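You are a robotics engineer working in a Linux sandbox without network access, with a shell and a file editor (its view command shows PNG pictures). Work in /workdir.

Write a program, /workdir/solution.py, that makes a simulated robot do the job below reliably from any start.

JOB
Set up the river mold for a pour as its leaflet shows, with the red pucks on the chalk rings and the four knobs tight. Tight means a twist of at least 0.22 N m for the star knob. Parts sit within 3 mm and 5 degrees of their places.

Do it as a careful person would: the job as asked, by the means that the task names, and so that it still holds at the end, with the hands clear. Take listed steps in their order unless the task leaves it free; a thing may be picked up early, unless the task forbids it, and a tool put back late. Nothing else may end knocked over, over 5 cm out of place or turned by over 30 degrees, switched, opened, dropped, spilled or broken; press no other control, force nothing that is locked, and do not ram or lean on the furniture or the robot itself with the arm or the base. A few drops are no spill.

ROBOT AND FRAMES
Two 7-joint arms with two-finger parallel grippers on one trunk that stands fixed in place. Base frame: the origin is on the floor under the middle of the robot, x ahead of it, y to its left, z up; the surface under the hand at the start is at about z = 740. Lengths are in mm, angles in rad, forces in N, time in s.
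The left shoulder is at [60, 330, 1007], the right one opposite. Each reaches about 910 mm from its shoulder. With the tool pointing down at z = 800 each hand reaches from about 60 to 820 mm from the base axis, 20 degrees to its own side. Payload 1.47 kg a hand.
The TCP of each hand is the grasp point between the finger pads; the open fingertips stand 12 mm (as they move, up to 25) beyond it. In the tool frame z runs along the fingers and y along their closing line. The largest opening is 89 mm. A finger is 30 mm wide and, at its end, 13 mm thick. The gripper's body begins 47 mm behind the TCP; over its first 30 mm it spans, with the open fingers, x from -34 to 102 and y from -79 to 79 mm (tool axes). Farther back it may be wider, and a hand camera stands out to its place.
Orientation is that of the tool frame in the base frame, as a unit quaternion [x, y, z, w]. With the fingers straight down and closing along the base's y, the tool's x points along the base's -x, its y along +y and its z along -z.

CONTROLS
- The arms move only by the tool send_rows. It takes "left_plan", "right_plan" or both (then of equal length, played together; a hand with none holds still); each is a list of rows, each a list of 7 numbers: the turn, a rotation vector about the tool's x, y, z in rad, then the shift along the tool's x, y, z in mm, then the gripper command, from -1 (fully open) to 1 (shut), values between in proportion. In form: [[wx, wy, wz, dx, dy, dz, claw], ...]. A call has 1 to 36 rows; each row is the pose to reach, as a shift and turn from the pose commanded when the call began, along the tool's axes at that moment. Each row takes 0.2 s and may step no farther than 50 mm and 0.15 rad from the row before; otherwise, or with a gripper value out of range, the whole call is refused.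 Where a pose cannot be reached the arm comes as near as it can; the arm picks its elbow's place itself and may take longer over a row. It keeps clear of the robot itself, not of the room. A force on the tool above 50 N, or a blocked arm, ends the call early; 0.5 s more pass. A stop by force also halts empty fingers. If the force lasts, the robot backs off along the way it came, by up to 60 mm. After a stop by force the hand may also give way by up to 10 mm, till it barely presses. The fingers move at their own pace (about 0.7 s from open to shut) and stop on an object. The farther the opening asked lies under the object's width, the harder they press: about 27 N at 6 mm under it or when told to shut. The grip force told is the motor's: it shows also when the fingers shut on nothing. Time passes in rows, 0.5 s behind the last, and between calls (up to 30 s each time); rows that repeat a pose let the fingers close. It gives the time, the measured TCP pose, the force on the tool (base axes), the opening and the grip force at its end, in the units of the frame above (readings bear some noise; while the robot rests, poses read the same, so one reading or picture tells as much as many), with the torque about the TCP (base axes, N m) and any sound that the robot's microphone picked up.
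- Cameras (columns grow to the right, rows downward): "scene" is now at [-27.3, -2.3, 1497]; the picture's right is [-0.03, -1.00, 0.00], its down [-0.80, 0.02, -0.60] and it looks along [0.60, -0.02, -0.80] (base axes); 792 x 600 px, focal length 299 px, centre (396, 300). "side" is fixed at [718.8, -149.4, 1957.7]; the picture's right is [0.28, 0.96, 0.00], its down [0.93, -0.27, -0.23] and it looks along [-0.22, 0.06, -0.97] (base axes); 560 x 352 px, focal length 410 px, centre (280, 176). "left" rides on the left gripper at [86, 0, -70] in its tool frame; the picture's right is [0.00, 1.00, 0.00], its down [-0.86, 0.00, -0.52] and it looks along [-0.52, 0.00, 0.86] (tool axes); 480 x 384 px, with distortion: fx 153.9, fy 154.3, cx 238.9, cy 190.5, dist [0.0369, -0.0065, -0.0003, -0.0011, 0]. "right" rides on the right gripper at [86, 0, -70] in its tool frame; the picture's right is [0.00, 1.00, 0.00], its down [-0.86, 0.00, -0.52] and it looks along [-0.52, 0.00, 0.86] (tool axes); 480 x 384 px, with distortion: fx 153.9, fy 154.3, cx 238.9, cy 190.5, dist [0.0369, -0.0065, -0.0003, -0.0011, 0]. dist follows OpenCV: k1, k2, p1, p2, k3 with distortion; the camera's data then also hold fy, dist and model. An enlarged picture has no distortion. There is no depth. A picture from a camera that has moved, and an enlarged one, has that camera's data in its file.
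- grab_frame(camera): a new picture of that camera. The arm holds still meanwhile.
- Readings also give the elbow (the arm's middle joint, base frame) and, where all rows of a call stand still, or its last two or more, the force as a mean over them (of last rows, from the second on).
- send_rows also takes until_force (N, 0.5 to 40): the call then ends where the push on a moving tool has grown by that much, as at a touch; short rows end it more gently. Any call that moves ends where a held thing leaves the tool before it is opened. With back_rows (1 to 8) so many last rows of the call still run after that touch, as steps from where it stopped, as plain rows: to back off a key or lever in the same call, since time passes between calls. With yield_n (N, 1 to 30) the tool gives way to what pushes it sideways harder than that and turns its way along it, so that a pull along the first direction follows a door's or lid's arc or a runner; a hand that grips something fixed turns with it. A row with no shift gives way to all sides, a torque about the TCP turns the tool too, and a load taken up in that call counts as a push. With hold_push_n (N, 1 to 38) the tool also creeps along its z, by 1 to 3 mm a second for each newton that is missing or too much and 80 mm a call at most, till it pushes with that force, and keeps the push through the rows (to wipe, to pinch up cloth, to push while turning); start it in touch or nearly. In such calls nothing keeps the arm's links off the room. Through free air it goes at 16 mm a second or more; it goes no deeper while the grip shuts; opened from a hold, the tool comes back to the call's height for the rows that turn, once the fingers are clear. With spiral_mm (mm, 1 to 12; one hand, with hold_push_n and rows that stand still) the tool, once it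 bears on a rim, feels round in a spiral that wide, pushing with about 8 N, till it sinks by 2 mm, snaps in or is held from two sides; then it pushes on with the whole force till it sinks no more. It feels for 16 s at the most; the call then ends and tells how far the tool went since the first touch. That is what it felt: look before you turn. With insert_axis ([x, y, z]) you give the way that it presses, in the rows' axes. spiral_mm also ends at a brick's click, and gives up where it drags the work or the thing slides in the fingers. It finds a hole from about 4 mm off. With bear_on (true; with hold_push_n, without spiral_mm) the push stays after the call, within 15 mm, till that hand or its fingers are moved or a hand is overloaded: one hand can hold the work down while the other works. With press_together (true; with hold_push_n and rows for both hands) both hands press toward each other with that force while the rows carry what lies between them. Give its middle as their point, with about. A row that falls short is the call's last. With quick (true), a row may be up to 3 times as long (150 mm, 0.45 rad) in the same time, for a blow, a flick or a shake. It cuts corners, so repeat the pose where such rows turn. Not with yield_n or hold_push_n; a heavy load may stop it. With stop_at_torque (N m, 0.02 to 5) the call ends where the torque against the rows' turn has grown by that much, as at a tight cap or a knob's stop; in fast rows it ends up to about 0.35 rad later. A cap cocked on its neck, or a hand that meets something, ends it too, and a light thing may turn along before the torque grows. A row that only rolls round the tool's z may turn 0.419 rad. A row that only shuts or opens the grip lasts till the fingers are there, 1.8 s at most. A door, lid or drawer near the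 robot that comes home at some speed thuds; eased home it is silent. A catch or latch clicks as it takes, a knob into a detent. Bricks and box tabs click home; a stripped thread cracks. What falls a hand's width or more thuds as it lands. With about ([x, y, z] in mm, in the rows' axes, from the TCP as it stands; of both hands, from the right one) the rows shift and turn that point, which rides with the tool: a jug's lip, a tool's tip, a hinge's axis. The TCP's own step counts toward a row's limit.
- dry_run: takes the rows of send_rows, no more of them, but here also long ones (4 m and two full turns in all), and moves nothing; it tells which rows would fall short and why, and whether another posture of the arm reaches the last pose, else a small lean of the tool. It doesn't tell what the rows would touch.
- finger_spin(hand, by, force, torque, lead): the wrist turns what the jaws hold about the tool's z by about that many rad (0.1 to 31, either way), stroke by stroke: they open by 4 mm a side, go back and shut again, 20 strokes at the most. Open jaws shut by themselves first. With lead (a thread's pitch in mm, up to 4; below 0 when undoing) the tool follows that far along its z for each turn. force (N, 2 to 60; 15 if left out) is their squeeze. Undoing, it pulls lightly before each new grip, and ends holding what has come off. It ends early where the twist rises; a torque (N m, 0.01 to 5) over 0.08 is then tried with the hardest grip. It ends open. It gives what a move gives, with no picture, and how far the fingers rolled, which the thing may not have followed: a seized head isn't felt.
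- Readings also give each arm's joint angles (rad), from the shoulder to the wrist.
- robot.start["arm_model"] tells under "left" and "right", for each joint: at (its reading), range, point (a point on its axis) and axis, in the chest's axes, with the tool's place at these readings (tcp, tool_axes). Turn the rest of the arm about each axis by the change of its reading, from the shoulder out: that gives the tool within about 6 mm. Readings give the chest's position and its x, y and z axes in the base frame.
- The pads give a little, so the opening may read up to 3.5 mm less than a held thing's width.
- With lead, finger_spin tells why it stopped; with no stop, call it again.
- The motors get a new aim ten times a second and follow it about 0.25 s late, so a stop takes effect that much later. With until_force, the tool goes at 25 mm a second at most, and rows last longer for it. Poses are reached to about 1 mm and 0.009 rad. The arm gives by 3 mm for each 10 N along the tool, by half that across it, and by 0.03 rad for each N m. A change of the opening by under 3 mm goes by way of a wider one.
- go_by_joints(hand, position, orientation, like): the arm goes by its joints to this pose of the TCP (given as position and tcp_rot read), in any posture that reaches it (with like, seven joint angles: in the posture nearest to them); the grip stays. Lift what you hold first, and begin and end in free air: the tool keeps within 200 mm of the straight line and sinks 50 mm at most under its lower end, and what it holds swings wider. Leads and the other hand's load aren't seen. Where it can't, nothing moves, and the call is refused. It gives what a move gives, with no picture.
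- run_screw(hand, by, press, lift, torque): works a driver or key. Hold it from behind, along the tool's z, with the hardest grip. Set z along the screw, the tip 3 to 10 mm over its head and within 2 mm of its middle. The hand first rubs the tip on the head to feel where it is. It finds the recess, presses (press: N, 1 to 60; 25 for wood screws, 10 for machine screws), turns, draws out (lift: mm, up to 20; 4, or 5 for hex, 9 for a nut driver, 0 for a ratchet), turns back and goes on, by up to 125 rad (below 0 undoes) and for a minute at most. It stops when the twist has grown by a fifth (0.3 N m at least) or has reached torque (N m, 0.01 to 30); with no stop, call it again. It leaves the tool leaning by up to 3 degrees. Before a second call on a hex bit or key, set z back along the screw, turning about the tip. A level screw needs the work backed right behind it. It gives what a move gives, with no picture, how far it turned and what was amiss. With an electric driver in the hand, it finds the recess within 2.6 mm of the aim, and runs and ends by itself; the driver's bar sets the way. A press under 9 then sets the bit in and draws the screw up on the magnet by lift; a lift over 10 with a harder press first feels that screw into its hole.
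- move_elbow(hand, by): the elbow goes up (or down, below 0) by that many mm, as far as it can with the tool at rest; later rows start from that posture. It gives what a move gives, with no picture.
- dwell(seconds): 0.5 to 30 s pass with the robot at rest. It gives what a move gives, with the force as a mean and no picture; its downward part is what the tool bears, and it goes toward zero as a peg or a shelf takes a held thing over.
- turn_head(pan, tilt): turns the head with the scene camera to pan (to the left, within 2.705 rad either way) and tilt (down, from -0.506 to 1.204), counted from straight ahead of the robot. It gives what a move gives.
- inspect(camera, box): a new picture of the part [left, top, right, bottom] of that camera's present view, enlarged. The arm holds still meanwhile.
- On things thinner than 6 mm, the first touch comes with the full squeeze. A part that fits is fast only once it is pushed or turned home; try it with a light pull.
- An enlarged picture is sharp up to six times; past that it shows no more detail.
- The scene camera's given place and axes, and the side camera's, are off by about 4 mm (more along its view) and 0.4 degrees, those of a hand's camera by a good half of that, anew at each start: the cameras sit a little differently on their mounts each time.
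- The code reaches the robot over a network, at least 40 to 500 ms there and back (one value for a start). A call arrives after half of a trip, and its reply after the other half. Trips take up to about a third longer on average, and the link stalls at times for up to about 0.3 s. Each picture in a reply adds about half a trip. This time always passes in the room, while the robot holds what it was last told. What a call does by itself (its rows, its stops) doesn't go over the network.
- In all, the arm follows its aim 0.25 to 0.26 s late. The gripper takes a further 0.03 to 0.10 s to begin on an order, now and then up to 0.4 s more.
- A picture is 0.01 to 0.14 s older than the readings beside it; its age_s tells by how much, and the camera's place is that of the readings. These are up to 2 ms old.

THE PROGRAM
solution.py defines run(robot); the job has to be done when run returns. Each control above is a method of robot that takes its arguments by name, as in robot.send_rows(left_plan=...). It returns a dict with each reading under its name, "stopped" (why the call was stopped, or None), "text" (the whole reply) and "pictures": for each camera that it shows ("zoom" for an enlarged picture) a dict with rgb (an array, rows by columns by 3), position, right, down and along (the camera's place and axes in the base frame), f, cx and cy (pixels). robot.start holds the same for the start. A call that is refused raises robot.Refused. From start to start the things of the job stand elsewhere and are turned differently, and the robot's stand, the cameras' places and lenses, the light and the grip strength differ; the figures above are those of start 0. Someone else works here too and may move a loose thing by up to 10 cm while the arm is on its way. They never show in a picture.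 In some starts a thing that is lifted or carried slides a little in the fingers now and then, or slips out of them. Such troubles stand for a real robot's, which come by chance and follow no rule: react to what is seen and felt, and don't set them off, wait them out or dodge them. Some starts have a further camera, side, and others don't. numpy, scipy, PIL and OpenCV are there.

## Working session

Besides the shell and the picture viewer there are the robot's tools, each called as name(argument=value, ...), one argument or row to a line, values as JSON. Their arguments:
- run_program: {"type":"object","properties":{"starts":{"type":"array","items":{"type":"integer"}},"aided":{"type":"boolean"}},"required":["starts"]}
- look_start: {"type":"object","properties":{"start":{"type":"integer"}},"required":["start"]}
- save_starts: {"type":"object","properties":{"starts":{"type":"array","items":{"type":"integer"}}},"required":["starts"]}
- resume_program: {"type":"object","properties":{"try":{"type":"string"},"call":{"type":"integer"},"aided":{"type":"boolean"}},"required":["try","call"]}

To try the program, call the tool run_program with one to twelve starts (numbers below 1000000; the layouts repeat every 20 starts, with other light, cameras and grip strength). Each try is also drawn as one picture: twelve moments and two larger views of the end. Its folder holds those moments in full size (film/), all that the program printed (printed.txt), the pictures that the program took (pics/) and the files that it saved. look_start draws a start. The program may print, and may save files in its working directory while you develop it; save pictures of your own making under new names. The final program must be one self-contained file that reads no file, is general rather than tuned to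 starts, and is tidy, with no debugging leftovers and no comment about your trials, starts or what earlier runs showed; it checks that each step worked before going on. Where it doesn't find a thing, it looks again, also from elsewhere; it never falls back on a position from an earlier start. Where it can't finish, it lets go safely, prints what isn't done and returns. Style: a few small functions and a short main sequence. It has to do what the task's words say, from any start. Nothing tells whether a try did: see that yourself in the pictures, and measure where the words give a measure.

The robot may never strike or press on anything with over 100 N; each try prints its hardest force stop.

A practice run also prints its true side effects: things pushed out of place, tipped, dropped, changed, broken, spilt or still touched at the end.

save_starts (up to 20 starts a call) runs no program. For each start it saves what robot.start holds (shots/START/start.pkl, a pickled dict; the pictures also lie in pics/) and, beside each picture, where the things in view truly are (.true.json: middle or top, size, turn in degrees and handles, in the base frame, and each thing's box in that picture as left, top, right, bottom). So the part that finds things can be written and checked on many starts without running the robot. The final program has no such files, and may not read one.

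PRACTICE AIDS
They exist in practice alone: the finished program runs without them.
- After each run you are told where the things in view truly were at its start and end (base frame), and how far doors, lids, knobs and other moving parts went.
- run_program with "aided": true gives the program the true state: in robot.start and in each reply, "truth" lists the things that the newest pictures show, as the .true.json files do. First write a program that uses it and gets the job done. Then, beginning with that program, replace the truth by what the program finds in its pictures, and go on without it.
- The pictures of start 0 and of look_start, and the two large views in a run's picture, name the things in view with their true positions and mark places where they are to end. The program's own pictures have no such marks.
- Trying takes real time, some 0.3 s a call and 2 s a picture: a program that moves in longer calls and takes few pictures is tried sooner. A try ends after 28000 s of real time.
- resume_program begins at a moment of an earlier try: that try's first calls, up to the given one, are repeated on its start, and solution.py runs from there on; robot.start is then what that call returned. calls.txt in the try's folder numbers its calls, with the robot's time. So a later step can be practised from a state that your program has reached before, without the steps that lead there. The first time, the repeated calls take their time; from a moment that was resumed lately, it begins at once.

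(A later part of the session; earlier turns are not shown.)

View /workdir/dev/ov0.png

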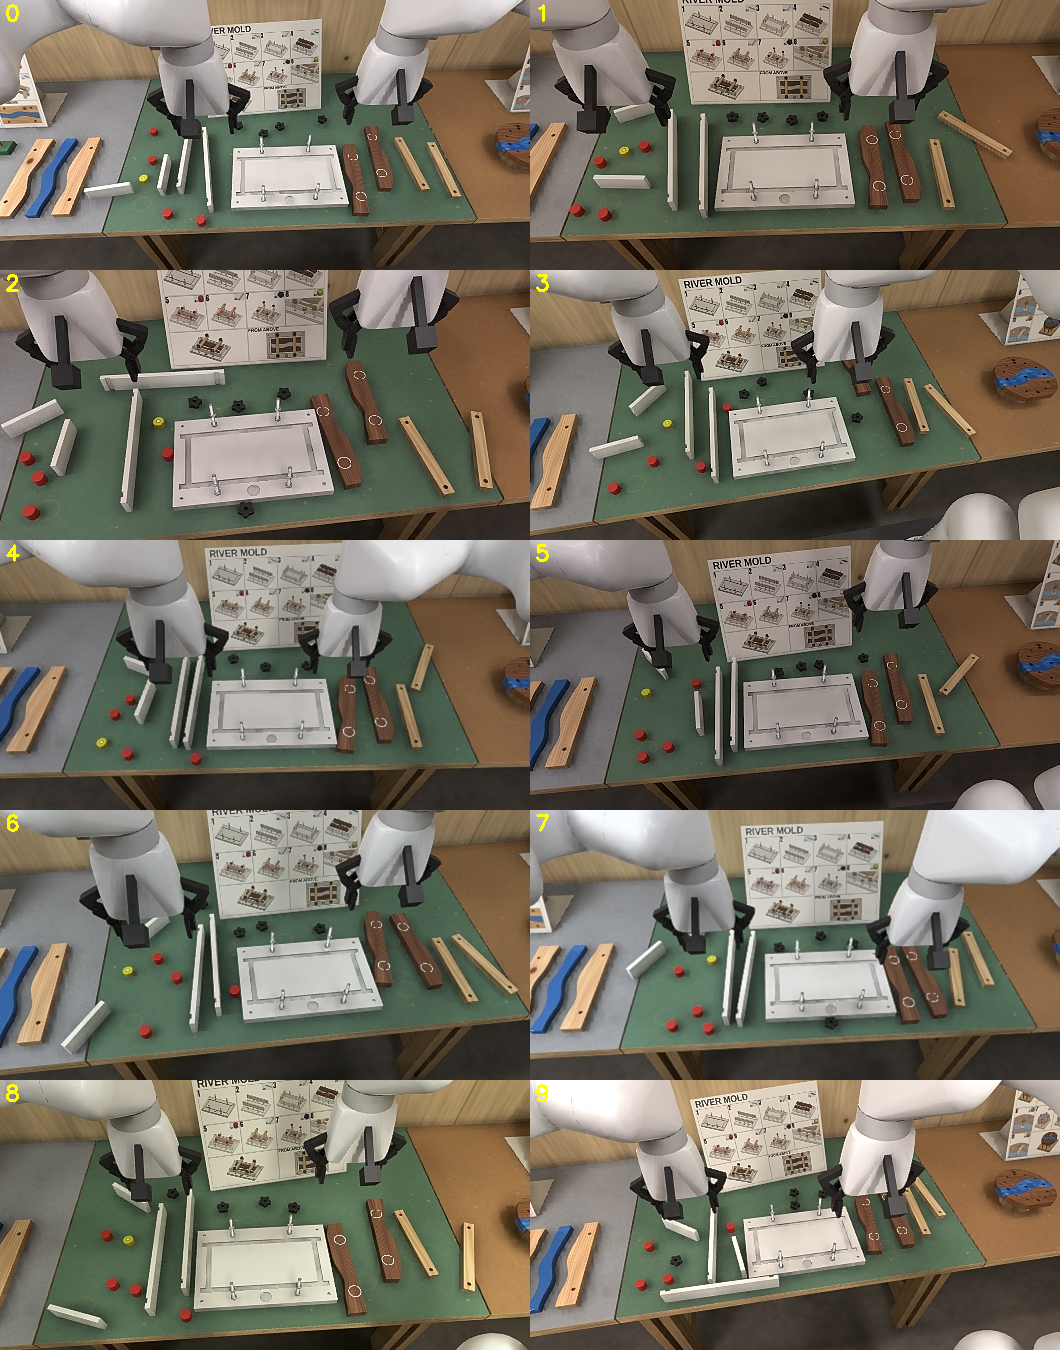

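View /workdir/dev/ov1.png

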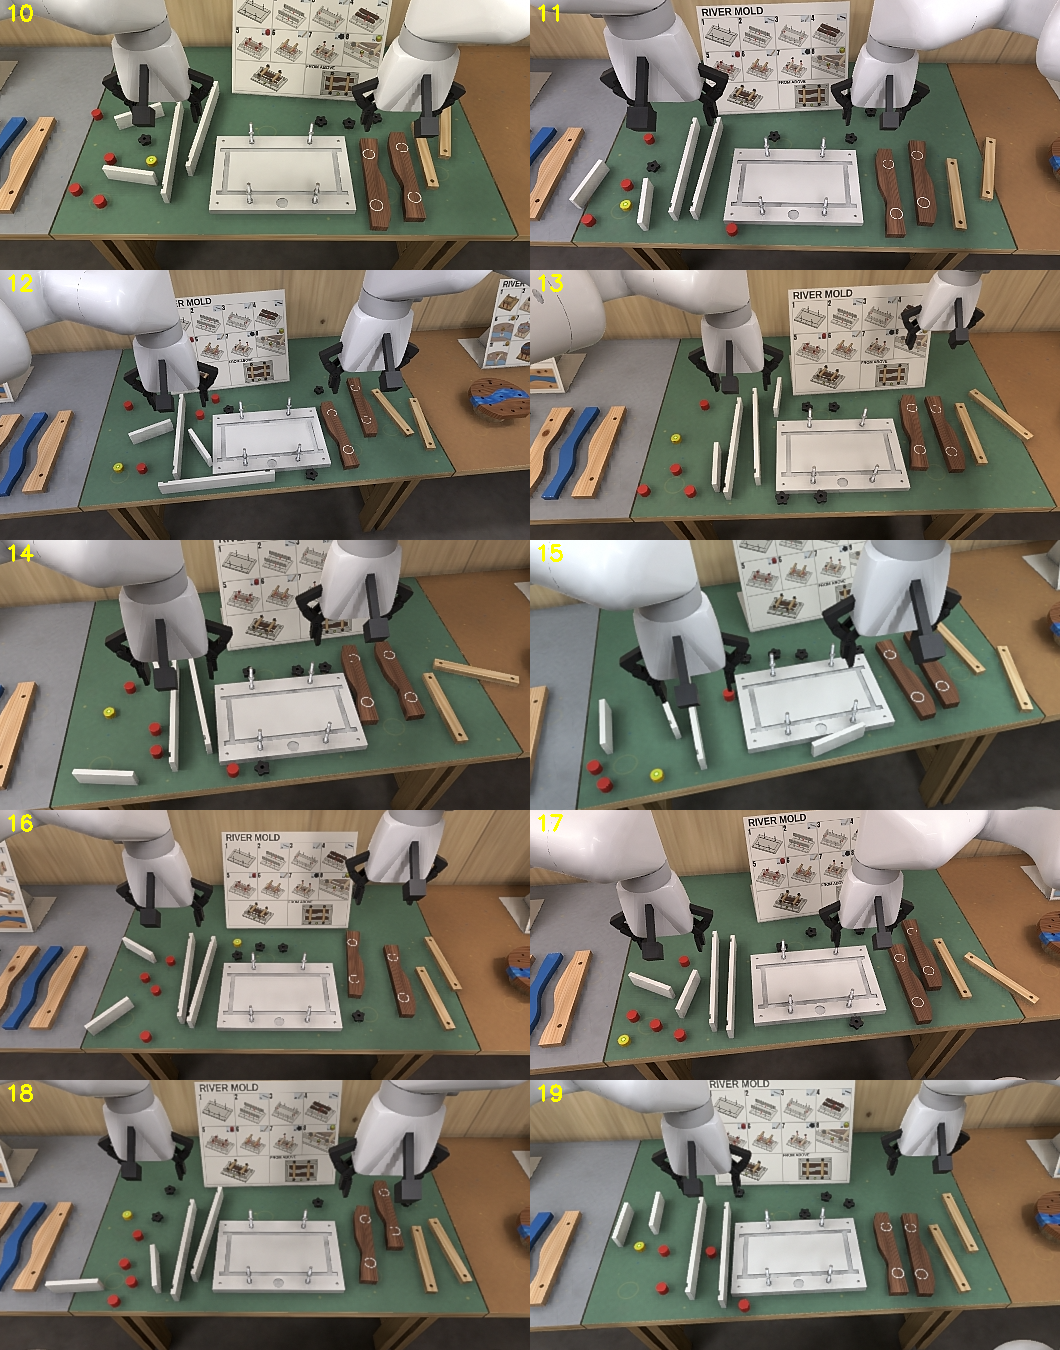

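```bash
cd /workdir; cat > dev/tr.py <<'EOF'
import json,glob,collections
def truth(i):
    out=[]
    for f in sorted(glob.glob(f'/workdir/shots/{i}/pics/*.true.json')):
        for t in json.load(open(f))['things']:
            if not any(o['name']==t['name'] and o['centre']==t['centre'] for o in out): out.append(t)
    return out
if __name__=='__main__':
    sizes=collections.defaultdict(set)
    for i in range(20):
        T=sorted(truth(i),key=lambda t:t['name'])
        print(i,len(T),' '.join(f"{ {'long mold wall':'L','short mold wall':'S','walnut slab':'W','clamp bar':'B','hold-down puck':'P','bubble level':'V','star knob':'K'}.get(t['name'],t['name'])}({t['centre'][0]:.0f},{t['centre'][1]:.0f}"+(f",{t['yaw']:.0f})" if t['name'][:4] in('long','shor','waln','clam') else ')') for t in T))
        for t in T: sizes[t['name']].add((tuple(t['size']),t['centre'][2],tuple(t.keys())))
    for k,v in sizes.items(): print(k,v)
EOF
python3 dev/tr.py
cat > solution.py <<'EOF'
import numpy as np, pickle
from scipy.spatial.transform import Rotation as Rot
def pose(r,h): return np.array(r[h+'_position']),Rot.from_quat(r[h+'_tcp_rot']).as_matrix()
def down(yaw): return Rot.from_euler('z',yaw).as_matrix()@np.diag([-1.,1,-1])
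def plan(p0,R0,p,R,n,g=-1):
    rv=Rot.from_matrix(R0.T@R).as_rotvec(); d=R0.T@(p-p0)
    return [[*(rv*k/n),*(d*k/n),g] for k in range(1,n+1)]
def run(robot):
    r=robot.start
    r=robot.send_rows(left_plan=plan(*pose(r,'left'),np.array([330,560,1080.]),down(0),20),right_plan=plan(*pose(r,'right'),np.array([330,-560,1080.]),down(0),20))
    print(r['text'], list(r['pictures']))
    r=robot.grab_frame(camera='scene')
    for b in ([300,145,380,205],[370,145,450,205],[300,190,380,250],[370,190,460,250],[240,250,370,360],[460,245,600,355],[200,280,330,370]):
        r=robot.inspect(camera='scene',box=b)
    r=robot.send_rows(right_plan=plan(*pose(r,'right'),np.array([560,-70,900.]),down(0),20))
    print(r['text'], list(r['pictures']))
    r=robot.grab_frame(camera='right')
    r=robot.send_rows(right_plan=plan(*pose(r,'right'),np.array([650,-20,950.]),down(0)@Rot.from_euler('y',-0.6).as_matrix(),20))
    r=robot.grab_frame(camera='right')
    print(r['text'], list(r['pictures']))
EOF
```

```text
0 16 V(522,363) B(550,-477,95) B(522,-568,89) P(394,268) P(592,349) P(722,369) P(368,171) L(552,167,8) L(621,241,0) S(526,296,-90) S(473,448,-171) K(695,-13) K(738,75) K(756,-224) W(499,-283,-3) W(579,-381,177)
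1 16 V(593,452) B(494,-382,85) B(621,-506,-48) P(396,450) P(555,506) P(605,399) P(410,519) L(540,229,7) L(561,313,10) S(483,425,-3) S(736,441,-156) K(706,169) K(702,81) K(699,-91) W(524,-208,-2) W(539,-293,-180)
2 16 V(586,178) B(424,-421,-82) B(425,-553,72) P(489,152) P(515,466) P(378,427) P(459,427) L(714,167,87) L(517,230,0) S(623,471,-149) S(530,383,-94) K(636,91) K(332,-10) K(639,-133) W(490,-233,-173) W(598,-326,0)
3 16 V(567,271) B(512,-489,-97) B(476,-581,-75) P(440,304) P(375,398) P(594,92) P(401,173) L(505,135,0) L(592,206,2) S(498,401,10) S(670,331,-131) K(642,37) K(685,-27) K(610,-168) W(709,-336,2) W(502,-418,179)
4 16 V(425,412) B(497,-410,87) B(678,-507,-119) P(514,400) P(566,369) P(389,337) P(371,163) L(559,182,-2) L(564,222,0) S(552,320,-96) S(680,351,-26) K(721,80) K(684,-20) K(687,-149) W(512,-240,-11) W(540,-334,179)
5 16 V(575,381) B(449,-456,-95) B(545,-584,-140) P(425,371) P(380,291) P(592,232) P(356,352) L(507,114,0) L(472,157,2) S(475,213,-83) S(680,365,-53) K(642,-300) K(627,-96) K(610,-21) W(456,-285,-6) W(517,-380,175)
6 16 V(585,274) B(499,-568,-88) B(508,-655,108) P(618,199) P(401,214) P(489,3) P(548,148) L(584,48,1) L(546,93,-4) S(422,344,57) S(721,222,-131) K(815,79) K(687,-24) K(705,-89) W(595,-390,-10) W(576,-496,-176)
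7 16 V(672,195) B(570,-498,-105) B(637,-587,-94) P(489,214) P(435,180) P(449,273) P(629,283) L(598,88,-6) L(605,137,0) S(787,238,69) S(670,378,57) K(711,-229) K(707,-3) K(750,-133) W(555,-326,1) W(568,-405,-175)
8 16 V(514,321) B(460,-432,-82) B(409,-557,-112) P(290,156) P(363,280) P(533,380) P(383,338) L(501,161,0) L(455,237,0) S(299,398,161) S(655,330,-38) K(672,217) K(622,-47) K(609,72) W(396,-230,3) W(476,-354,177)
9 16 V(796,134) B(626,-523,-94) B(692,-589,-85) P(654,80) P(491,261) P(620,327) P(486,333) L(429,113,-91) L(606,134,-2) S(528,60,-81) S(667,232,143) K(551,243) K(778,-143) K(716,-136) W(610,-350,-7) W(616,-452,179)
10 16 V(551,299) B(576,-398,-93) B(667,-477,74) P(429,396) P(555,405) P(462,464) P(713,482) L(664,175,-8) L(586,246,2) S(497,337,171) S(698,356,-154) K(618,328) K(685,-141) K(678,-217) W(489,-256,178) W(511,-330,-1)
11 16 V(396,440) B(531,-504,70) B(450,-394,82) P(613,440) P(454,455) P(332,165) P(350,516) L(518,251,-3) L(515,310,0) S(394,385,-81) S(450,544,-103) K(513,401) K(732,-208) K(624,-139) W(452,-222,0) W(484,-315,175)
12 16 V(508,357) B(641,-496,-77) B(583,-575,82) P(758,79) P(688,129) P(497,289) P(755,367) L(424,73,-89) L(605,187,0) S(624,273,-158) S(547,124,118) K(789,298) K(699,36) K(425,-186) W(568,-294,5) W(676,-409,178)
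13 16 V(528,322) B(528,-510,-91) B(593,-620,118) P(366,371) P(652,258) P(360,254) P(425,302) L(533,95,4) L(495,154,-2) S(425,193,-86) S(669,36,85) K(334,23) K(633,-51) K(336,-72) W(539,-347,-5) W(530,-439,-180)
14 16 V(577,297) B(495,-520,-90) B(593,-650,-25) P(381,10) P(651,253) P(512,183) P(449,177) L(590,79,7) L(555,137,0) S(393,278,170) S(735,194,-75) K(377,-54) K(656,-256) K(664,-53) W(597,-327,-3) W(598,-432,2)
15 16 V(438,183) B(659,-602,99) B(522,-689,-104) P(622,10) P(437,287) P(484,312) P(861,33) L(679,173,14) L(590,97,4) S(432,-208,13) S(583,291,95) K(735,-45) K(717,-192) K(733,-123) W(581,-426,-175) W(600,-504,-180)
16 16 V(671,103) B(589,-542,96) B(461,-477,-84) P(589,309) P(523,374) P(328,325) P(476,330) L(514,194,-6) L(528,244,3) S(385,432,47) S(626,414,-33) K(612,99) K(649,28) K(645,-47) W(587,-271,173) W(523,-394,178)
17 16 V(396,351) B(527,-522,-89) B(475,-640,123) P(428,279) P(461,340) P(630,226) P(393,218) L(532,91,-2) L(555,137,0) S(509,203,-107) S(545,301,151) K(652,-54) K(697,-297) K(702,-148) W(490,-390,-179) W(587,-457,179)
18 16 V(604,417) B(457,-428,-93) B(486,-506,-81) P(527,367) P(323,381) P(431,381) P(377,350) L(538,165,-8) L(483,225,-1) S(412,292,-76) S(359,484,-176) K(704,306) K(594,325) K(653,-156) W(508,-273,-5) W(615,-357,0)
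19 16 V(514,397) B(438,-433,-84) B(556,-502,-88) P(495,327) P(380,312) P(322,105) P(483,199) L(479,160,1) L(505,237,0) S(585,452,-92) S(624,365,91) K(700,135) K(605,-61) K(669,-130) W(463,-276,0) W(455,-356,176)
bubble level {((26.0, 26.0, 15.0), 747.0, ('name', 'centre', 'size', 'yaw', 'tilt', 'foot_top_z', 'box'))}
clamp bar {((26.0, 212.0, 16.0), 748.0, ('name', 'centre', 'size', 'yaw', 'tilt', 'foot_top_z')), ((26.0, 212.0, 16.0), 748.0, ('name', 'centre', 'size', 'yaw', 'tilt', 'foot_top_z', 'box'))}
hold-down puck {((26.0, 26.0, 22.0), 751.0, ('name', 'centre', 'size', 'yaw', 'tilt', 'foot_top_z')), ((26.0, 26.0, 22.0), 751.0, ('name', 'centre', 'size', 'yaw', 'tilt', 'foot_top_z', 'box'))}
long mold wall {((310.0, 12.0, 44.0), 762.0, ('name', 'centre', 'size', 'yaw', 'tilt', 'foot_top_z', 'box'))}
short mold wall {((12.0, 127.0, 44.0), 762.0, ('name', 'centre', 'size', 'yaw', 'tilt', 'foot_top_z', 'box'))}
star knob {((35.0, 33.0, 20.0), 750.0, ('name', 'centre', 'size', 'yaw', 'tilt', 'foot_top_z', 'box')), ((35.0, 33.0, 20.0), 750.0, ('name', 'centre', 'size', 'yaw', 'tilt', 'foot_top_z'))}
walnut slab {((258.0, 47.0, 22.0), 751.0, ('name', 'centre', 'size', 'yaw', 'tilt', 'foot_top_z', 'box'))}
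```

run_program(
  starts=[0],
  aided=true,
)

```text
start 0: the program crashed; ended at 6 s after 9 calls; force stops 0; side effects: none; picture: runs/003_start0/film.png
truly, at the start (base frame, mm): long mold wall middle [552.0, 167.0, 762.0], turned 8.0 degrees; short mold wall middle [526.0, 296.0, 762.0], turned -90.0 degrees; walnut slab middle [499.0, -283.0, 751.0], turned -3.0 degrees; clamp bar middle [550.0, -477.0, 748.0], turned 95.0 degrees; long mold wall middle [621.0, 241.0, 762.0], turned 0.0 degrees; short mold wall middle [473.0, 448.0, 762.0], turned -171.0 degrees; walnut slab middle [579.0, -381.0, 751.0], turned 177.0 degrees; clamp bar middle [522.0, -568.0, 748.0], turned 89.0 degrees; hold-down puck middle [394.0, 268.0, 751.0], turned -28.0 degrees; hold-down puck middle [592.0, 349.0, 751.0], turned 151.0 degrees; hold-down puck middle [722.0, 369.0, 751.0], turned -177.0 degrees; hold-down puck middle [368.0, 171.0, 751.0], turned -3.0 degrees; bubble level middle [522.0, 363.0, 747.0], turned -8.0 degrees; star knob middle [695.0, -13.0, 750.0], turned 96.0 degrees; star knob middle [738.0, 75.0, 750.0], turned -113.0 degrees; star knob middle [756.0, -224.0, 750.0], turned -169.0 degrees
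truly, at the end (base frame, mm): long mold wall middle [552.0, 167.0, 762.0], turned 8.0 degrees; short mold wall middle [526.0, 296.0, 762.0], turned -90.0 degrees; walnut slab middle [499.0, -283.0, 751.0], turned -3.0 degrees; clamp bar middle [550.0, -477.0, 748.0], turned 95.0 degrees; long mold wall middle [621.0, 241.0, 762.0], turned 0.0 degrees; short mold wall middle [473.0, 448.0, 762.0], turned -171.0 degrees; walnut slab middle [579.0, -381.0, 751.0], turned 177.0 degrees; clamp bar middle [522.0, -568.0, 748.0], turned 89.0 degrees; hold-down puck middle [394.0, 268.0, 751.0], turned -28.0 degrees; hold-down puck middle [592.0, 349.0, 751.0], turned 151.0 degrees; hold-down puck middle [722.0, 369.0, 751.0], turned -177.0 degrees; hold-down puck middle [368.0, 171.0, 751.0], turned -3.0 degrees; bubble level middle [522.0, 363.0, 747.0], turned -8.0 degrees; star knob middle [695.0, -13.0, 750.0], turned 96.0 degrees; star knob middle [738.0, 75.0, 750.0], turned -113.0 degrees; star knob middle [756.0, -224.0, 750.0], turned -169.0 degrees
t: 4.6
left_position: [332.4, 558.1, 1078.0]
left_tcp_rot: [0.0, 1.0, -0.001, 0.0]
left_wrist_force: [0.0, -0.5, -0.9]
left_ft_torque: [-0.01, 0.0, 0.01]
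left_width: 88.8
left_gripper_force: 0.1
left_joint angles: [0.97, -1.159, -0.862, 2.037, -0.836, 1.932, -2.981]
left_elbow: [-50.0, 561.4, 1155.7]
right_position: [328.0, -560.3, 1081.1]
right_tcp_rot: [-0.001, 1.0, 0.001, 0.0]
right_wrist_force: [-0.5, -0.4, 0.9]
right_ft_torque: [0.0, -0.03, -0.01]
right_width: 88.8
right_gripper_force: 0.1
right_joint angles: [1.0, -1.194, -0.848, 2.026, -0.857, 1.97, -2.962]
right_elbow: [-49.8, -573.1, 1145.4]
left joints allow a turn about the tool's z of: [0.524, -6.283]
right joints allow a turn about the tool's z of: [6.283, -0.524]
chest position: [0.5, -0.2, 1007.8]
chest axes: [[1.0, 0.0, 0.0], [0.0, 1.0, 0.0001], [0.0, -0.0001, 1.0]]
head pan, tilt: [-0.031, 0.927] []
Traceback (most recent call last):
  File "solution.py", line 15, in run
    r=robot.send_rows(right_plan=plan(*pose(r,'right'),np.array([560,-70,900.]),down(0),20))
                                       ~~~~^^^^^^^^^^^
  File "solution.py", line 3, in pose
    def pose(r,h): return np.array(r[h+'_position']),Rot.from_quat(r[h+'_tcp_rot']).as_matrix()
                                   ~^^^^^^^^^^^^^^^
KeyError: 'right_position'
```

View /workdir/dev/a.png

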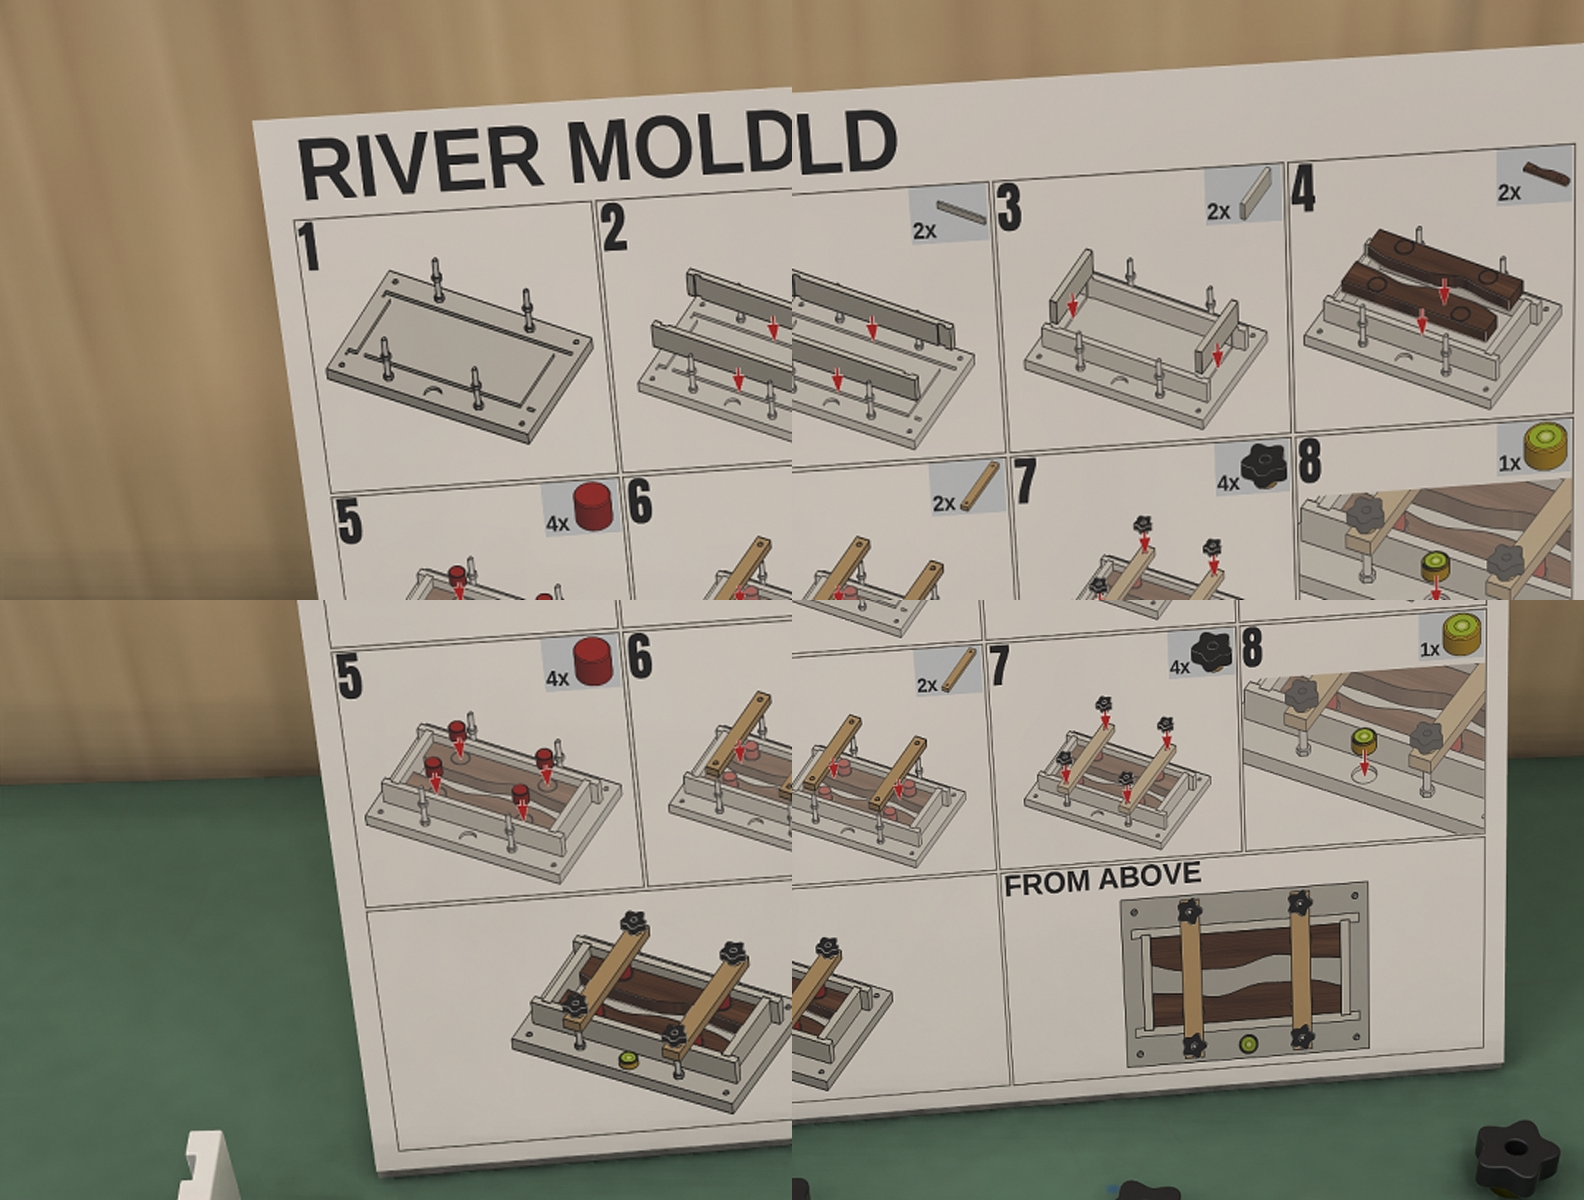

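View /workdir/dev/b.png

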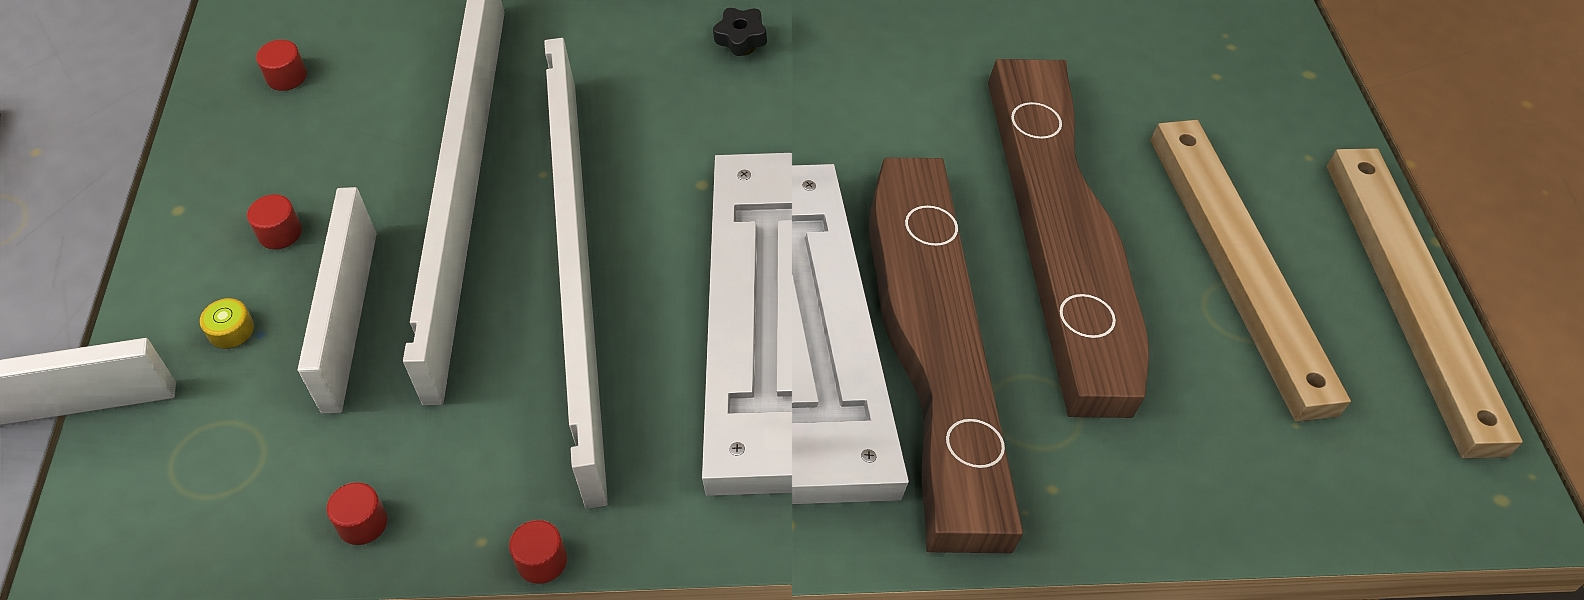

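```bash
cd /workdir; cat > dev/lib0.py <<'EOF'
import numpy as np, pickle, time, math
from scipy.spatial.transform import Rotation as Rot
np.set_printoptions(precision=2,suppress=True,linewidth=200)
def down(yaw,lean=0): return Rot.from_euler('z',yaw,degrees=True).as_matrix()@np.diag([-1.,1,-1])@Rot.from_euler('y',lean,degrees=True).as_matrix()
LOG=[]
class Arm:
    def __init__(s,robot,h):
        s.robot,s.h,s.g=robot,h,-1; s.take(robot.start)
    def take(s,r):
        s.r=r; s.p=np.array(r[s.h+'_position']); s.R=Rot.from_quat(r[s.h+'_tcp_rot']).as_matrix(); s.f=np.array(r[s.h+'_wrist_force']); s.w=r[s.h+'_width']; s.q=np.array(r[s.h+'_joint angles'])
        LOG.append({k:v for k,v in r.items() if k!='pictures'})
        return r
    def rows(s,rows,**k):
        return s.take(s.robot.send_rows(**{s.h+'_plan':[[float(x) for x in r] for r in rows]},**k))
    def go(s,p,R=None,g=None,step=40,**k):
        R=s.R if R is None else R
        if g is not None: s.g=g
        rv=Rot.from_matrix(s.R.T@R).as_rotvec(); d=s.R.T@(np.array(p)-s.p)
        n=int(max(np.linalg.norm(rv)/.14,np.linalg.norm(d)/step))+1
        return s.rows([[*(rv*i/n),*(d*i/n),s.g] for i in range(1,n+1)],**k)
    def grip(s,g):
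        s.g=g; return s.rows([[0]*6+[g]])
def proj(c,P):
    d=np.array(P)-c['position']; z=d@c['along']; x=d@c['right']/z; y=d@c['down']/z
    if 'dist' in c:
        k=c['dist']; r2=x*x+y*y; s=1+k[0]*r2+k[1]*r2*r2; x,y=x*s,y*s
    return np.stack([c['cx']+c['f']*x,c['cy']+c['f']*y],-1)
def save(): pickle.dump(LOG,open('log.pkl','wb'))
EOF
cat dev/lib0.py > solution.py; cat >> solution.py <<'EOF'
def run(robot):
    L,R=Arm(robot,'left'),Arm(robot,'right')
    t0=time.time()
    L.go([330,560,1080],down(0)); R.go([330,-560,1080],down(0))
    for b in ([350,255,490,355],[350,260,450,350],[400,255,500,350]): robot.inspect(camera='scene',box=b)
    B=np.array([530,-60,758.])
    for A,sg in ((R,-1),(L,1)):
        for p,yaw in (([520,-60,930],0),([540,-60,930],45*sg),([530,-60+20*sg*-1,930],90*sg),([530,-60,930],135*sg),([500,-60,930],180*sg),([500,-60,880],90*sg),([450,-60,880],0)):
            r=A.go(p,down(yaw))
            c=robot.grab_frame(camera=A.h)['pictures'][A.h]
            pp=np.array(c['position'])
            print(A.h,p,yaw,A.p,Rot.from_matrix(down(yaw).T@A.R).as_rotvec()*1000,A.q,A.R.T@(pp-A.p),r['stopped'],r['t'],time.time()-t0)
            uv=proj(c,B+np.array([[a*125,b*185,z] for a in(-1,1) for b in (-1,1) for z in (0,)]))
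            lo=np.maximum(uv.min(0),0);hi=np.minimum(uv.max(0),[480,384])
            robot.inspect(camera=A.h,box=[int(lo[0]),int(lo[1]),int(hi[0]),int(hi[1])])
        A.go([450,-60,1000],down(0))
        A.go([330,560*sg,1080],down(0))
    R.go([400,-200,900],down(0))
    for i in range(12):
        r=R.rows([[0,0,0,0.3 if i<6 else -0.3,0,0,-1]])
        c=robot.inspect(camera='right',box=[200,150,280,214])['pictures']['zoom']
        print(R.p,c['position'],c['right']*1000,c['along']*1000,R.q*1000,r['t'])
    save()
EOF
```

```text
(no output)
```

run_program(
  starts=[0],
  aided=true,
)

```text
start 0: the program ran to its end; ended at 71 s after 76 calls; force stops 0; side effects: none; picture: runs/004_start0/film.png
truly, at the start (base frame, mm): long mold wall middle [552.0, 167.0, 762.0], turned 8.0 degrees; short mold wall middle [526.0, 296.0, 762.0], turned -90.0 degrees; walnut slab middle [499.0, -283.0, 751.0], turned -3.0 degrees; clamp bar middle [550.0, -477.0, 748.0], turned 95.0 degrees; long mold wall middle [621.0, 241.0, 762.0], turned 0.0 degrees; short mold wall middle [473.0, 448.0, 762.0], turned -171.0 degrees; walnut slab middle [579.0, -381.0, 751.0], turned 177.0 degrees; clamp bar middle [522.0, -568.0, 748.0], turned 89.0 degrees; hold-down puck middle [394.0, 268.0, 751.0], turned -28.0 degrees; hold-down puck middle [592.0, 349.0, 751.0], turned 151.0 degrees; hold-down puck middle [722.0, 369.0, 751.0], turned -177.0 degrees; hold-down puck middle [368.0, 171.0, 751.0], turned -3.0 degrees; bubble level middle [522.0, 363.0, 747.0], turned -8.0 degrees; star knob middle [695.0, -13.0, 750.0], turned 96.0 degrees; star knob middle [738.0, 75.0, 750.0], turned -113.0 degrees; star knob middle [756.0, -224.0, 750.0],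 turned -169.0 degrees
truly, at the end (base frame, mm): long mold wall middle [552.0, 167.0, 762.0], turned 8.0 degrees; short mold wall middle [526.0, 296.0, 762.0], turned -90.0 degrees; walnut slab middle [499.0, -283.0, 751.0], turned -3.0 degrees; clamp bar middle [550.0, -477.0, 748.0], turned 95.0 degrees; long mold wall middle [621.0, 241.0, 762.0], turned 0.0 degrees; short mold wall middle [473.0, 448.0, 762.0], turned -171.0 degrees; walnut slab middle [579.0, -381.0, 751.0], turned 177.0 degrees; clamp bar middle [522.0, -568.0, 748.0], turned 89.0 degrees; hold-down puck middle [394.0, 268.0, 751.0], turned -28.0 degrees; hold-down puck middle [592.0, 349.0, 751.0], turned 151.0 degrees; hold-down puck middle [722.0, 369.0, 751.0], turned -177.0 degrees; hold-down puck middle [368.0, 171.0, 751.0], turned -3.0 degrees; bubble level middle [522.0, 363.0, 747.0], turned -8.0 degrees; star knob middle [695.0, -13.0, 750.0], turned 96.0 degrees; star knob middle [738.0, 75.0, 750.0], turned -113.0 degrees; star knob middle [756.0, -224.0, 750.0], turned -169.0 degrees
2.62] [ 3.06 -1.15 -1.62  1.31 -1.15  1.63 -0.7 ] [ 84.57   0.51 -68.6 ] None 39.2 29.8601496219635
left [530, -60, 930] 135 [529.6 -59.4 931.5] [ 1.85 -0.77  0.49] [ 3.02 -1.04 -1.72  1.39 -1.02  1.53  0.43] [ 85.37   0.82 -69.47] None 41.9 32.00548195838928
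left [500, -60, 930] 180 [500.6 -59.5 926.9] [-6. -6.  4.] [ 2.96 -0.95 -1.75  1.53 -0.93  1.45  1.25] [ 84.47   0.99 -72.2 ] None 44.0 33.79053449630737
left [500, -60, 880] 90 [498.4 -60.1 882.1] [-0.   -2.83 -1.41] [ 2.94 -1.15 -1.66  1.57 -1.15  1.5  -0.23] [ 86.3   -0.38 -70.64] None 47.2 36.0882728099823
left [450, -60, 880] 0 [450.  -59.4 878.2] [-2. -2.  4.] [ 2.88 -1.26 -1.51  1.74 -1.25  1.58 -1.66] [ 86.16  -0.4  -70.47] None 50.6 38.09963798522949
[ 400.4 -200.2  902.3] [ 313.8 -199.7  972.6] [  -1.  1000.    -8.6] [ 517.5   -6.9 -855.6] [ 1880. -1185. -1213.  2417. -1059.  1511. -1934.] 60.4
[ 400.  -200.   901.4] [ 314.3 -200.3  971.3] [  -1.2 1000.    -8.5] [ 516.2   -6.6 -856.4] [ 1880. -1185. -1216.  2419. -1061.  1510. -1934.] 61.4
[ 400.  -200.   901.5] [ 314.3 -200.3  971.3] [  -1.2 1000.    -8.4] [ 516.2   -6.6 -856.4] [ 1880. -1185. -1215.  2419. -1061.  1510. -1934.] 62.3
[ 398.7 -199.2  900.2] [ 313.3 -198.8  971.2] [  -2.3 1000.    -9. ] [ 518.3   -6.5 -855.1] [ 1878. -1185. -1216.  2423. -1061.  1506. -1932.] 63.2
[ 398.7 -199.2  900.2] [ 313.2 -198.8  971.3] [  -2.3 1000.    -9. ] [ 518.3   -6.5 -855.2] [ 1878. -1185. -1216.  2423. -1061.  1508. -1932.] 64.2
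[ 397.2 -200.1  900.4] [ 311.3 -200.6  969.8] [  -3.4 1000.    -7.2] [ 517.6   -4.4 -855.6] [ 1876. -1187. -1215.  2426. -1061.  1506. -1930.] 65.1
[ 397.6 -199.9  900.2] [ 311.9 -201.4  971. ] [  -3.9 1000.    -8.8] [ 518.1   -5.4 -855.4] [ 1874. -1187. -1213.  2426. -1061.  1508. -1932.] 66.0
[ 397.8 -199.9  900.2] [ 312.  -201.4  971.1] [  -3.6 1000.    -9.1] [ 518.2   -5.9 -855.3] [ 1874. -1187. -1215.  2426. -1061.  1508. -1932.] 67.0
[ 397.8 -199.9  900.1] [ 312.  -201.4  971.1] [  -3.7 1000.    -9. ] [ 518.1   -5.8 -855.3] [ 1874. -1187. -1215.  2426. -1061.  1506. -1932.] 67.9
[ 398.2 -200.9  901. ] [ 310.6 -200.8  971.6] [  -1.1 1000.    -8.5] [ 517.6   -6.7 -855.5] [ 1874. -1185. -1211.  2424. -1058.  1508. -1934.] 68.9
[ 398.3 -200.9  900.9] [ 310.6 -200.8  971.5] [  -1.1 1000.    -8.6] [ 517.6   -6.8 -855.6] [ 1874. -1185. -1211.  2424. -1058.  1508. -1934.] 69.8
[ 398.2 -200.9  900.9] [ 310.6 -200.8  971.5] [  -1.2 1000.    -8.6] [ 517.6   -6.7 -855.6] [ 1874. -1185. -1211.  2424. -1058.  1508. -1934.] 70.7
```

```bash
cd /workdir; head -15 runs/004_start0/printed.txt; ls runs/004_start0 runs/004_start0/pics | tr '\n' ' '; cat runs/004_start0/pics/008*.json;  cat runs/004_start0/pics/007*.json; python3 -c "
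from PIL import Image
import numpy as np,glob
f=sorted(glob.glob('runs/004_start0/pics/*right.png'))[1:]
a=[np.array(Image.open(x)) for x in f]
g=[x.replace('%03d'%int(x.split('/')[-1][:3]),'%03d'%(1+int(x.split('/')[-1][:3]))).replace('right','zoom') for x in f]
b=[np.array(Image.open(x)) for x in g]
Image.fromarray(np.vstack([np.hstack([a[0],a[2],a[5]]),np.hstack([b[0],b[2],b[5]])])).save('dev/a.png')
"
```

```text
right [520, -60, 930] 0 [523.3 -58.1 929.3] [4. 2. 0.] [ 2.62 -0.66 -1.83  1.79 -0.68  1.24 -2.16] [ 86.24  -1.38 -69.12] None 10.0 7.6683876514434814
right [540, -60, 930] -45 [537.6 -60.3 929.7] [4.46 0.32 0.49] [ 2.72 -0.58 -1.99  1.75 -0.56  1.2  -1.47] [ 86.01  -0.78 -69.87] None 12.1 9.531949281692505
right [530, -40, 930] -90 [528.9 -39.8 929.7] [-1.41  4.24  1.41] [ 2.84 -0.51 -2.11  1.75 -0.47  1.16 -0.7 ] [ 84.3    0.18 -70.04] None 14.2 11.423612833023071
right [530, -60, 930] -135 [529.7 -62.8 929.7] [-4.91  6.63  5.82] [ 2.78 -0.45 -2.12  1.8  -0.43  1.12  0.03] [ 86.65  -1.08 -69.63] None 16.2 13.230889558792114
right [500, -60, 930] -180 [500.6 -58.7 929.1] [ 2. -6. -6.] [ 2.74 -0.36 -2.08  1.9  -0.35  1.09  0.8 ] [ 84.79   0.57 -69.01] None 18.4 15.181516408920288
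right [500, -60, 880] -90 [499.9 -60.4 879.4] [ 4.24 -1.41  0.  ] [ 2.61 -0.65 -1.87  1.94 -0.7   1.1  -0.54] [ 85.6   -0.6  -70.62] None 21.7 17.446166515350342
right [450, -60, 880] 0 [451.1 -59.4 880.2] [ 0. -4.  2.] [ 2.44 -0.87 -1.58  2.08 -0.95  1.24 -1.87] [ 85.52   0.23 -70.34] None 25.0 20.26563286781311
left [520, -60, 930] 0 [517.1 -61.8 928.4] [ 2.  0. -2.] [ 3.06 -0.83 -1.95  1.47 -0.78  1.37 -1.99] [ 86.6   -1.97 -70.2 ] None 34.6 26.011592626571655
left [540, -60, 930] 45 [540.8 -57.1 929.9] [-1.4  -7.07 -0.49] [ 3.06 -0.94 -1.87  1.36 -0.9   1.46 -1.21] [ 85.84  -0.64 -70.81] None 37.5 28.290342807769775
left [530, -80, 930] 90 [537.2 -68.9 930.2] [ -1.42  -1.42 362.62] [ 3.06 -1.15 -1.62  1.31 -1.15  1.63 -0.7 ] [ 84.57   0.51 -68.6 ] None 39.2 29.8601496219635
left [530, -60, 930] 135 [529.6 -59.4 931.5] [ 1.85 -0.77  0.49] [ 3.02 -1.04 -1.72  1.39 -1.02  1.53  0.43] [ 85.37   0.82 -69.47] None 41.9 32.00548195838928
left [500, -60, 930] 180 [500.6 -59.5 926.9] [-6. -6.  4.] [ 2.96 -0.95 -1.75  1.53 -0.93  1.45  1.25] [ 84.47   0.99 -72.2 ] None 44.0 33.79053449630737
left [500, -60, 880] 90 [498.4 -60.1 882.1] [-0.   -2.83 -1.41] [ 2.94 -1.15 -1.66  1.57 -1.15  1.5  -0.23] [ 86.3   -0.38 -70.64] None 47.2 36.0882728099823
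left [450, -60, 880] 0 [450.  -59.4 878.2] [-2. -2.  4.] [ 2.88 -1.26 -1.51  1.74 -1.25  1.58 -1.66] [ 86.16  -0.4  -70.47] None 50.6 38.09963798522949
[ 400.4 -200.2  902.3] [ 313.8 -199.7  972.6] [  -1.  1000.    -8.6] [ 517.5   -6.9 -855.6] [ 1880. -1185. -1213.  2417. -1059.  1511. -1934.] 60.4
runs/004_start0: calls.txt film film.png log.pkl pics printed.txt solution.py  runs/004_start0/pics: 000_left.json 000_left.png 000_right.json 000_right.png 000_scene.json 000_scene.png 000_side.json 000_side.png 004_zoom.json 004_zoom.png 005_zoom.json 005_zoom.png 006_zoom.json 006_zoom.png 008_right.json 008_right.png 009_zoom.json 009_zoom.png 012_right.json 012_right.png 013_zoom.json 013_zoom.png 015_right.json 015_right.png 016_zoom.json 016_zoom.png 018_right.json 018_right.png 019_zoom.json 019_zoom.png 022_right.json 022_right.png 023_zoom.json 023_zoom.png 025_right.json 025_right.png 026_zoom.json 026_zoom.png 029_right.json 029_right.png 030_zoom.json 030_zoom.png 035_left.json 035_left.png 036_zoom.json 036_zoom.png 038_left.json 038_left.png 039_zoom.json 039_zoom.png 041_left.json 041_left.png 042_zoom.json 042_zoom.png 045_left.json 045_left.png 046_zoom.json 046_zoom.png 048_left.json 048_left.png 049_zoom.json 049_zoom.png 052_left.json 052_left.png 053_zoom.json 053_zoom.png 055_left.json 055_left.png 056_zoom.json 056_zoom.png 063_zoom.json 063_zoom.png 065_zoom.json 065_zoom.png 067_zoom.json 067_zoom.png 069_zoom.json 069_zoom.png 071_zoom.json 071_zoom.png 074_zoom.json 074_zoom.png 076_zoom.json 076_zoom.png 078_zoom.json 078_zoom.png 080_zoom.json 080_zoom.png 082_zoom.json 082_zoom.png 084_zoom.json 084_zoom.png 087_zoom.json 087_zoom.png {"position": [437.2, -59.2, 998.6], "right": [0.0004, 1.0, -0.0017], "down": [0.8565, 0.0006, 0.516], "along": [0.516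, -0.0016, -0.8565], "f": 153.9, "cx": 238.9, "cy": 190.5, "fy": 154.3, "dist": [0.0369, -0.0065, -0.0003, -0.0011, 0], "model": "radial", "age_s": 0.086}cat: 'runs/004_start0/pics/007*.json': No such file or directory
```

View /workdir/dev/a.png

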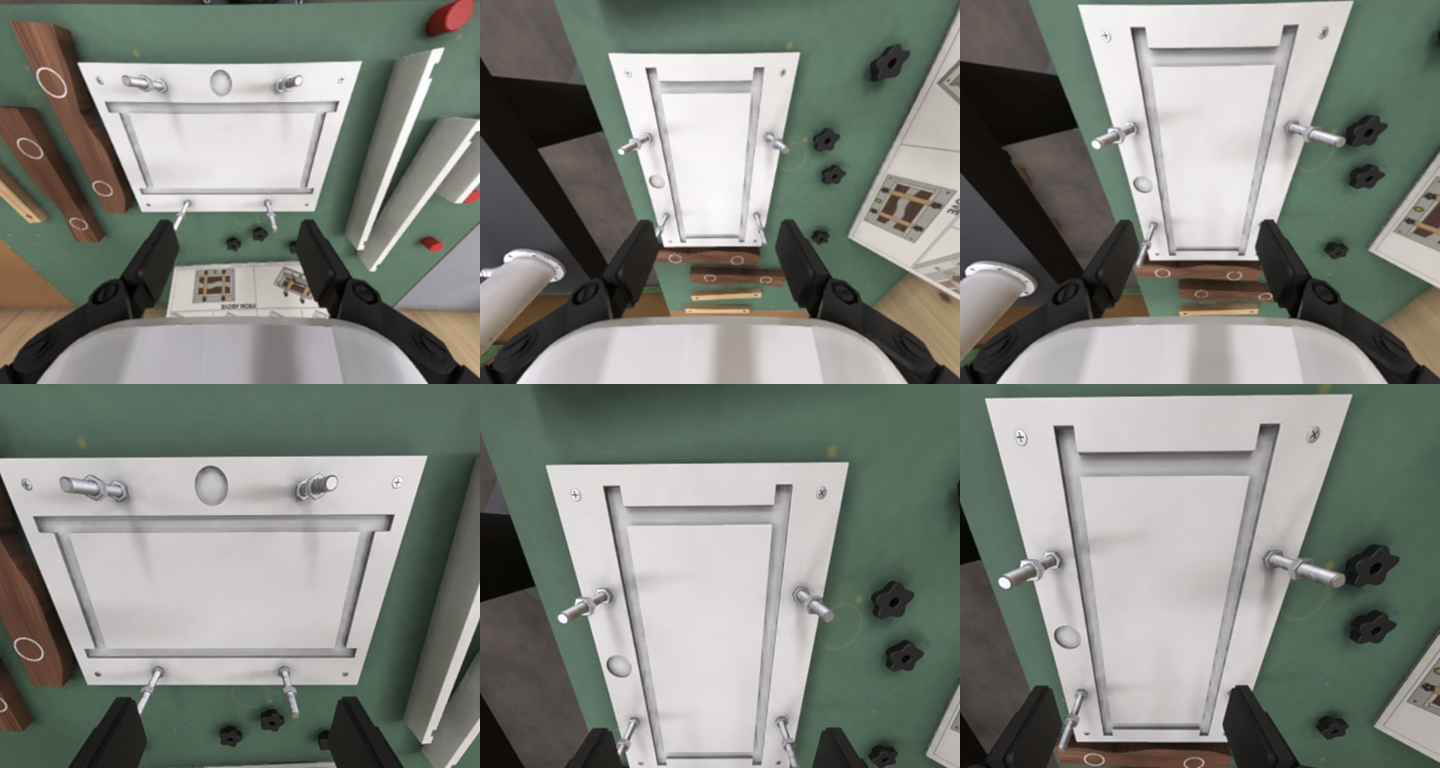

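```bash
cd /workdir; cat > dev/u.py <<'EOF'
import numpy as np, json, cv2, glob, pickle
from PIL import Image
from scipy.spatial.transform import Rotation as Rot
np.set_printoptions(precision=2,suppress=True,linewidth=200)
def load(path):
    path=path.replace('.png','').replace('.json','')
    c=json.load(open(path+'.json'))
    for k in('position','right','down','along'): c[k]=np.array(c[k],float)
    c['rgb']=np.array(Image.open(path+'.png').convert('RGB'))
    return c
def proj(c,P):
    d=np.array(P,float)-c['position']; z=d@c['along']; x=d@c['right']/z; y=d@c['down']/z
    if 'dist' in c:
        k=c['dist']; r2=x*x+y*y; s=1+k[0]*r2+k[1]*r2*r2
        x,y=x*s+2*k[2]*x*y+k[3]*(r2+2*x*x),y*s+k[2]*(r2+2*y*y)+2*k[3]*x*y
    return np.stack([c['cx']+c['f']*x,c['cy']+c.get('fy',c['f'])*y],-1)
def rect(c,z,x0,x1,y0,y1,s=3):
    X,Y=np.meshgrid(np.arange(x1,x0,-1/s),np.arange(y1,y0,-1/s),indexing='ij')
    uv=proj(c,np.stack([X,Y,np.full_like(X,z)],-1)).astype(np.float32)-0.5
    return cv2.remap(c['rgb'],uv[...,0],uv[...,1],cv2.INTER_CUBIC)
def sv(im,name='a'): Image.fromarray(im).save(f'/workdir/dev/{name}.png')
EOF
cat > dev/t.py <<'EOF'
from u import *
d='/workdir/runs/004_start0/pics/'
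f=sorted(glob.glob(d+'*zoom.png'))[-12:]
g=[cv2.cvtColor(load(x)['rgb'],cv2.COLOR_RGB2GRAY).astype(np.float32) for x in f]
for a in g:
    W=np.eye(2,3,dtype=np.float32)
    _,W=cv2.findTransformECC(g[0],a,W,cv2.MOTION_EUCLIDEAN,(3,200,1e-7))
    print((W@[240,192,1]-[240,192])*0.29, W[0,1]*1000)
a=rect(load(d+'004_zoom'),758,400,680,-260,120,3)
sv(a)
EOF
cd dev; python3 t.py
```

```text
[-0.  0.] 1.5299078e-09
[-0.09  0.52] 0.546511
[-0.09  0.49] 0.58500904
[-0.15  2.02] 0.6994998
[-0.19  2.03] 0.5398405
[-0.13  3.02] -0.92027026
[0.45 3.03] -0.6745519
[0.56 2.91] -0.42096093
[0.52 2.93] -0.3965246
[0.65 2.38] -1.6234925
[0.67 2.43] -1.6323049
[0.66 2.44] -1.6381316
```

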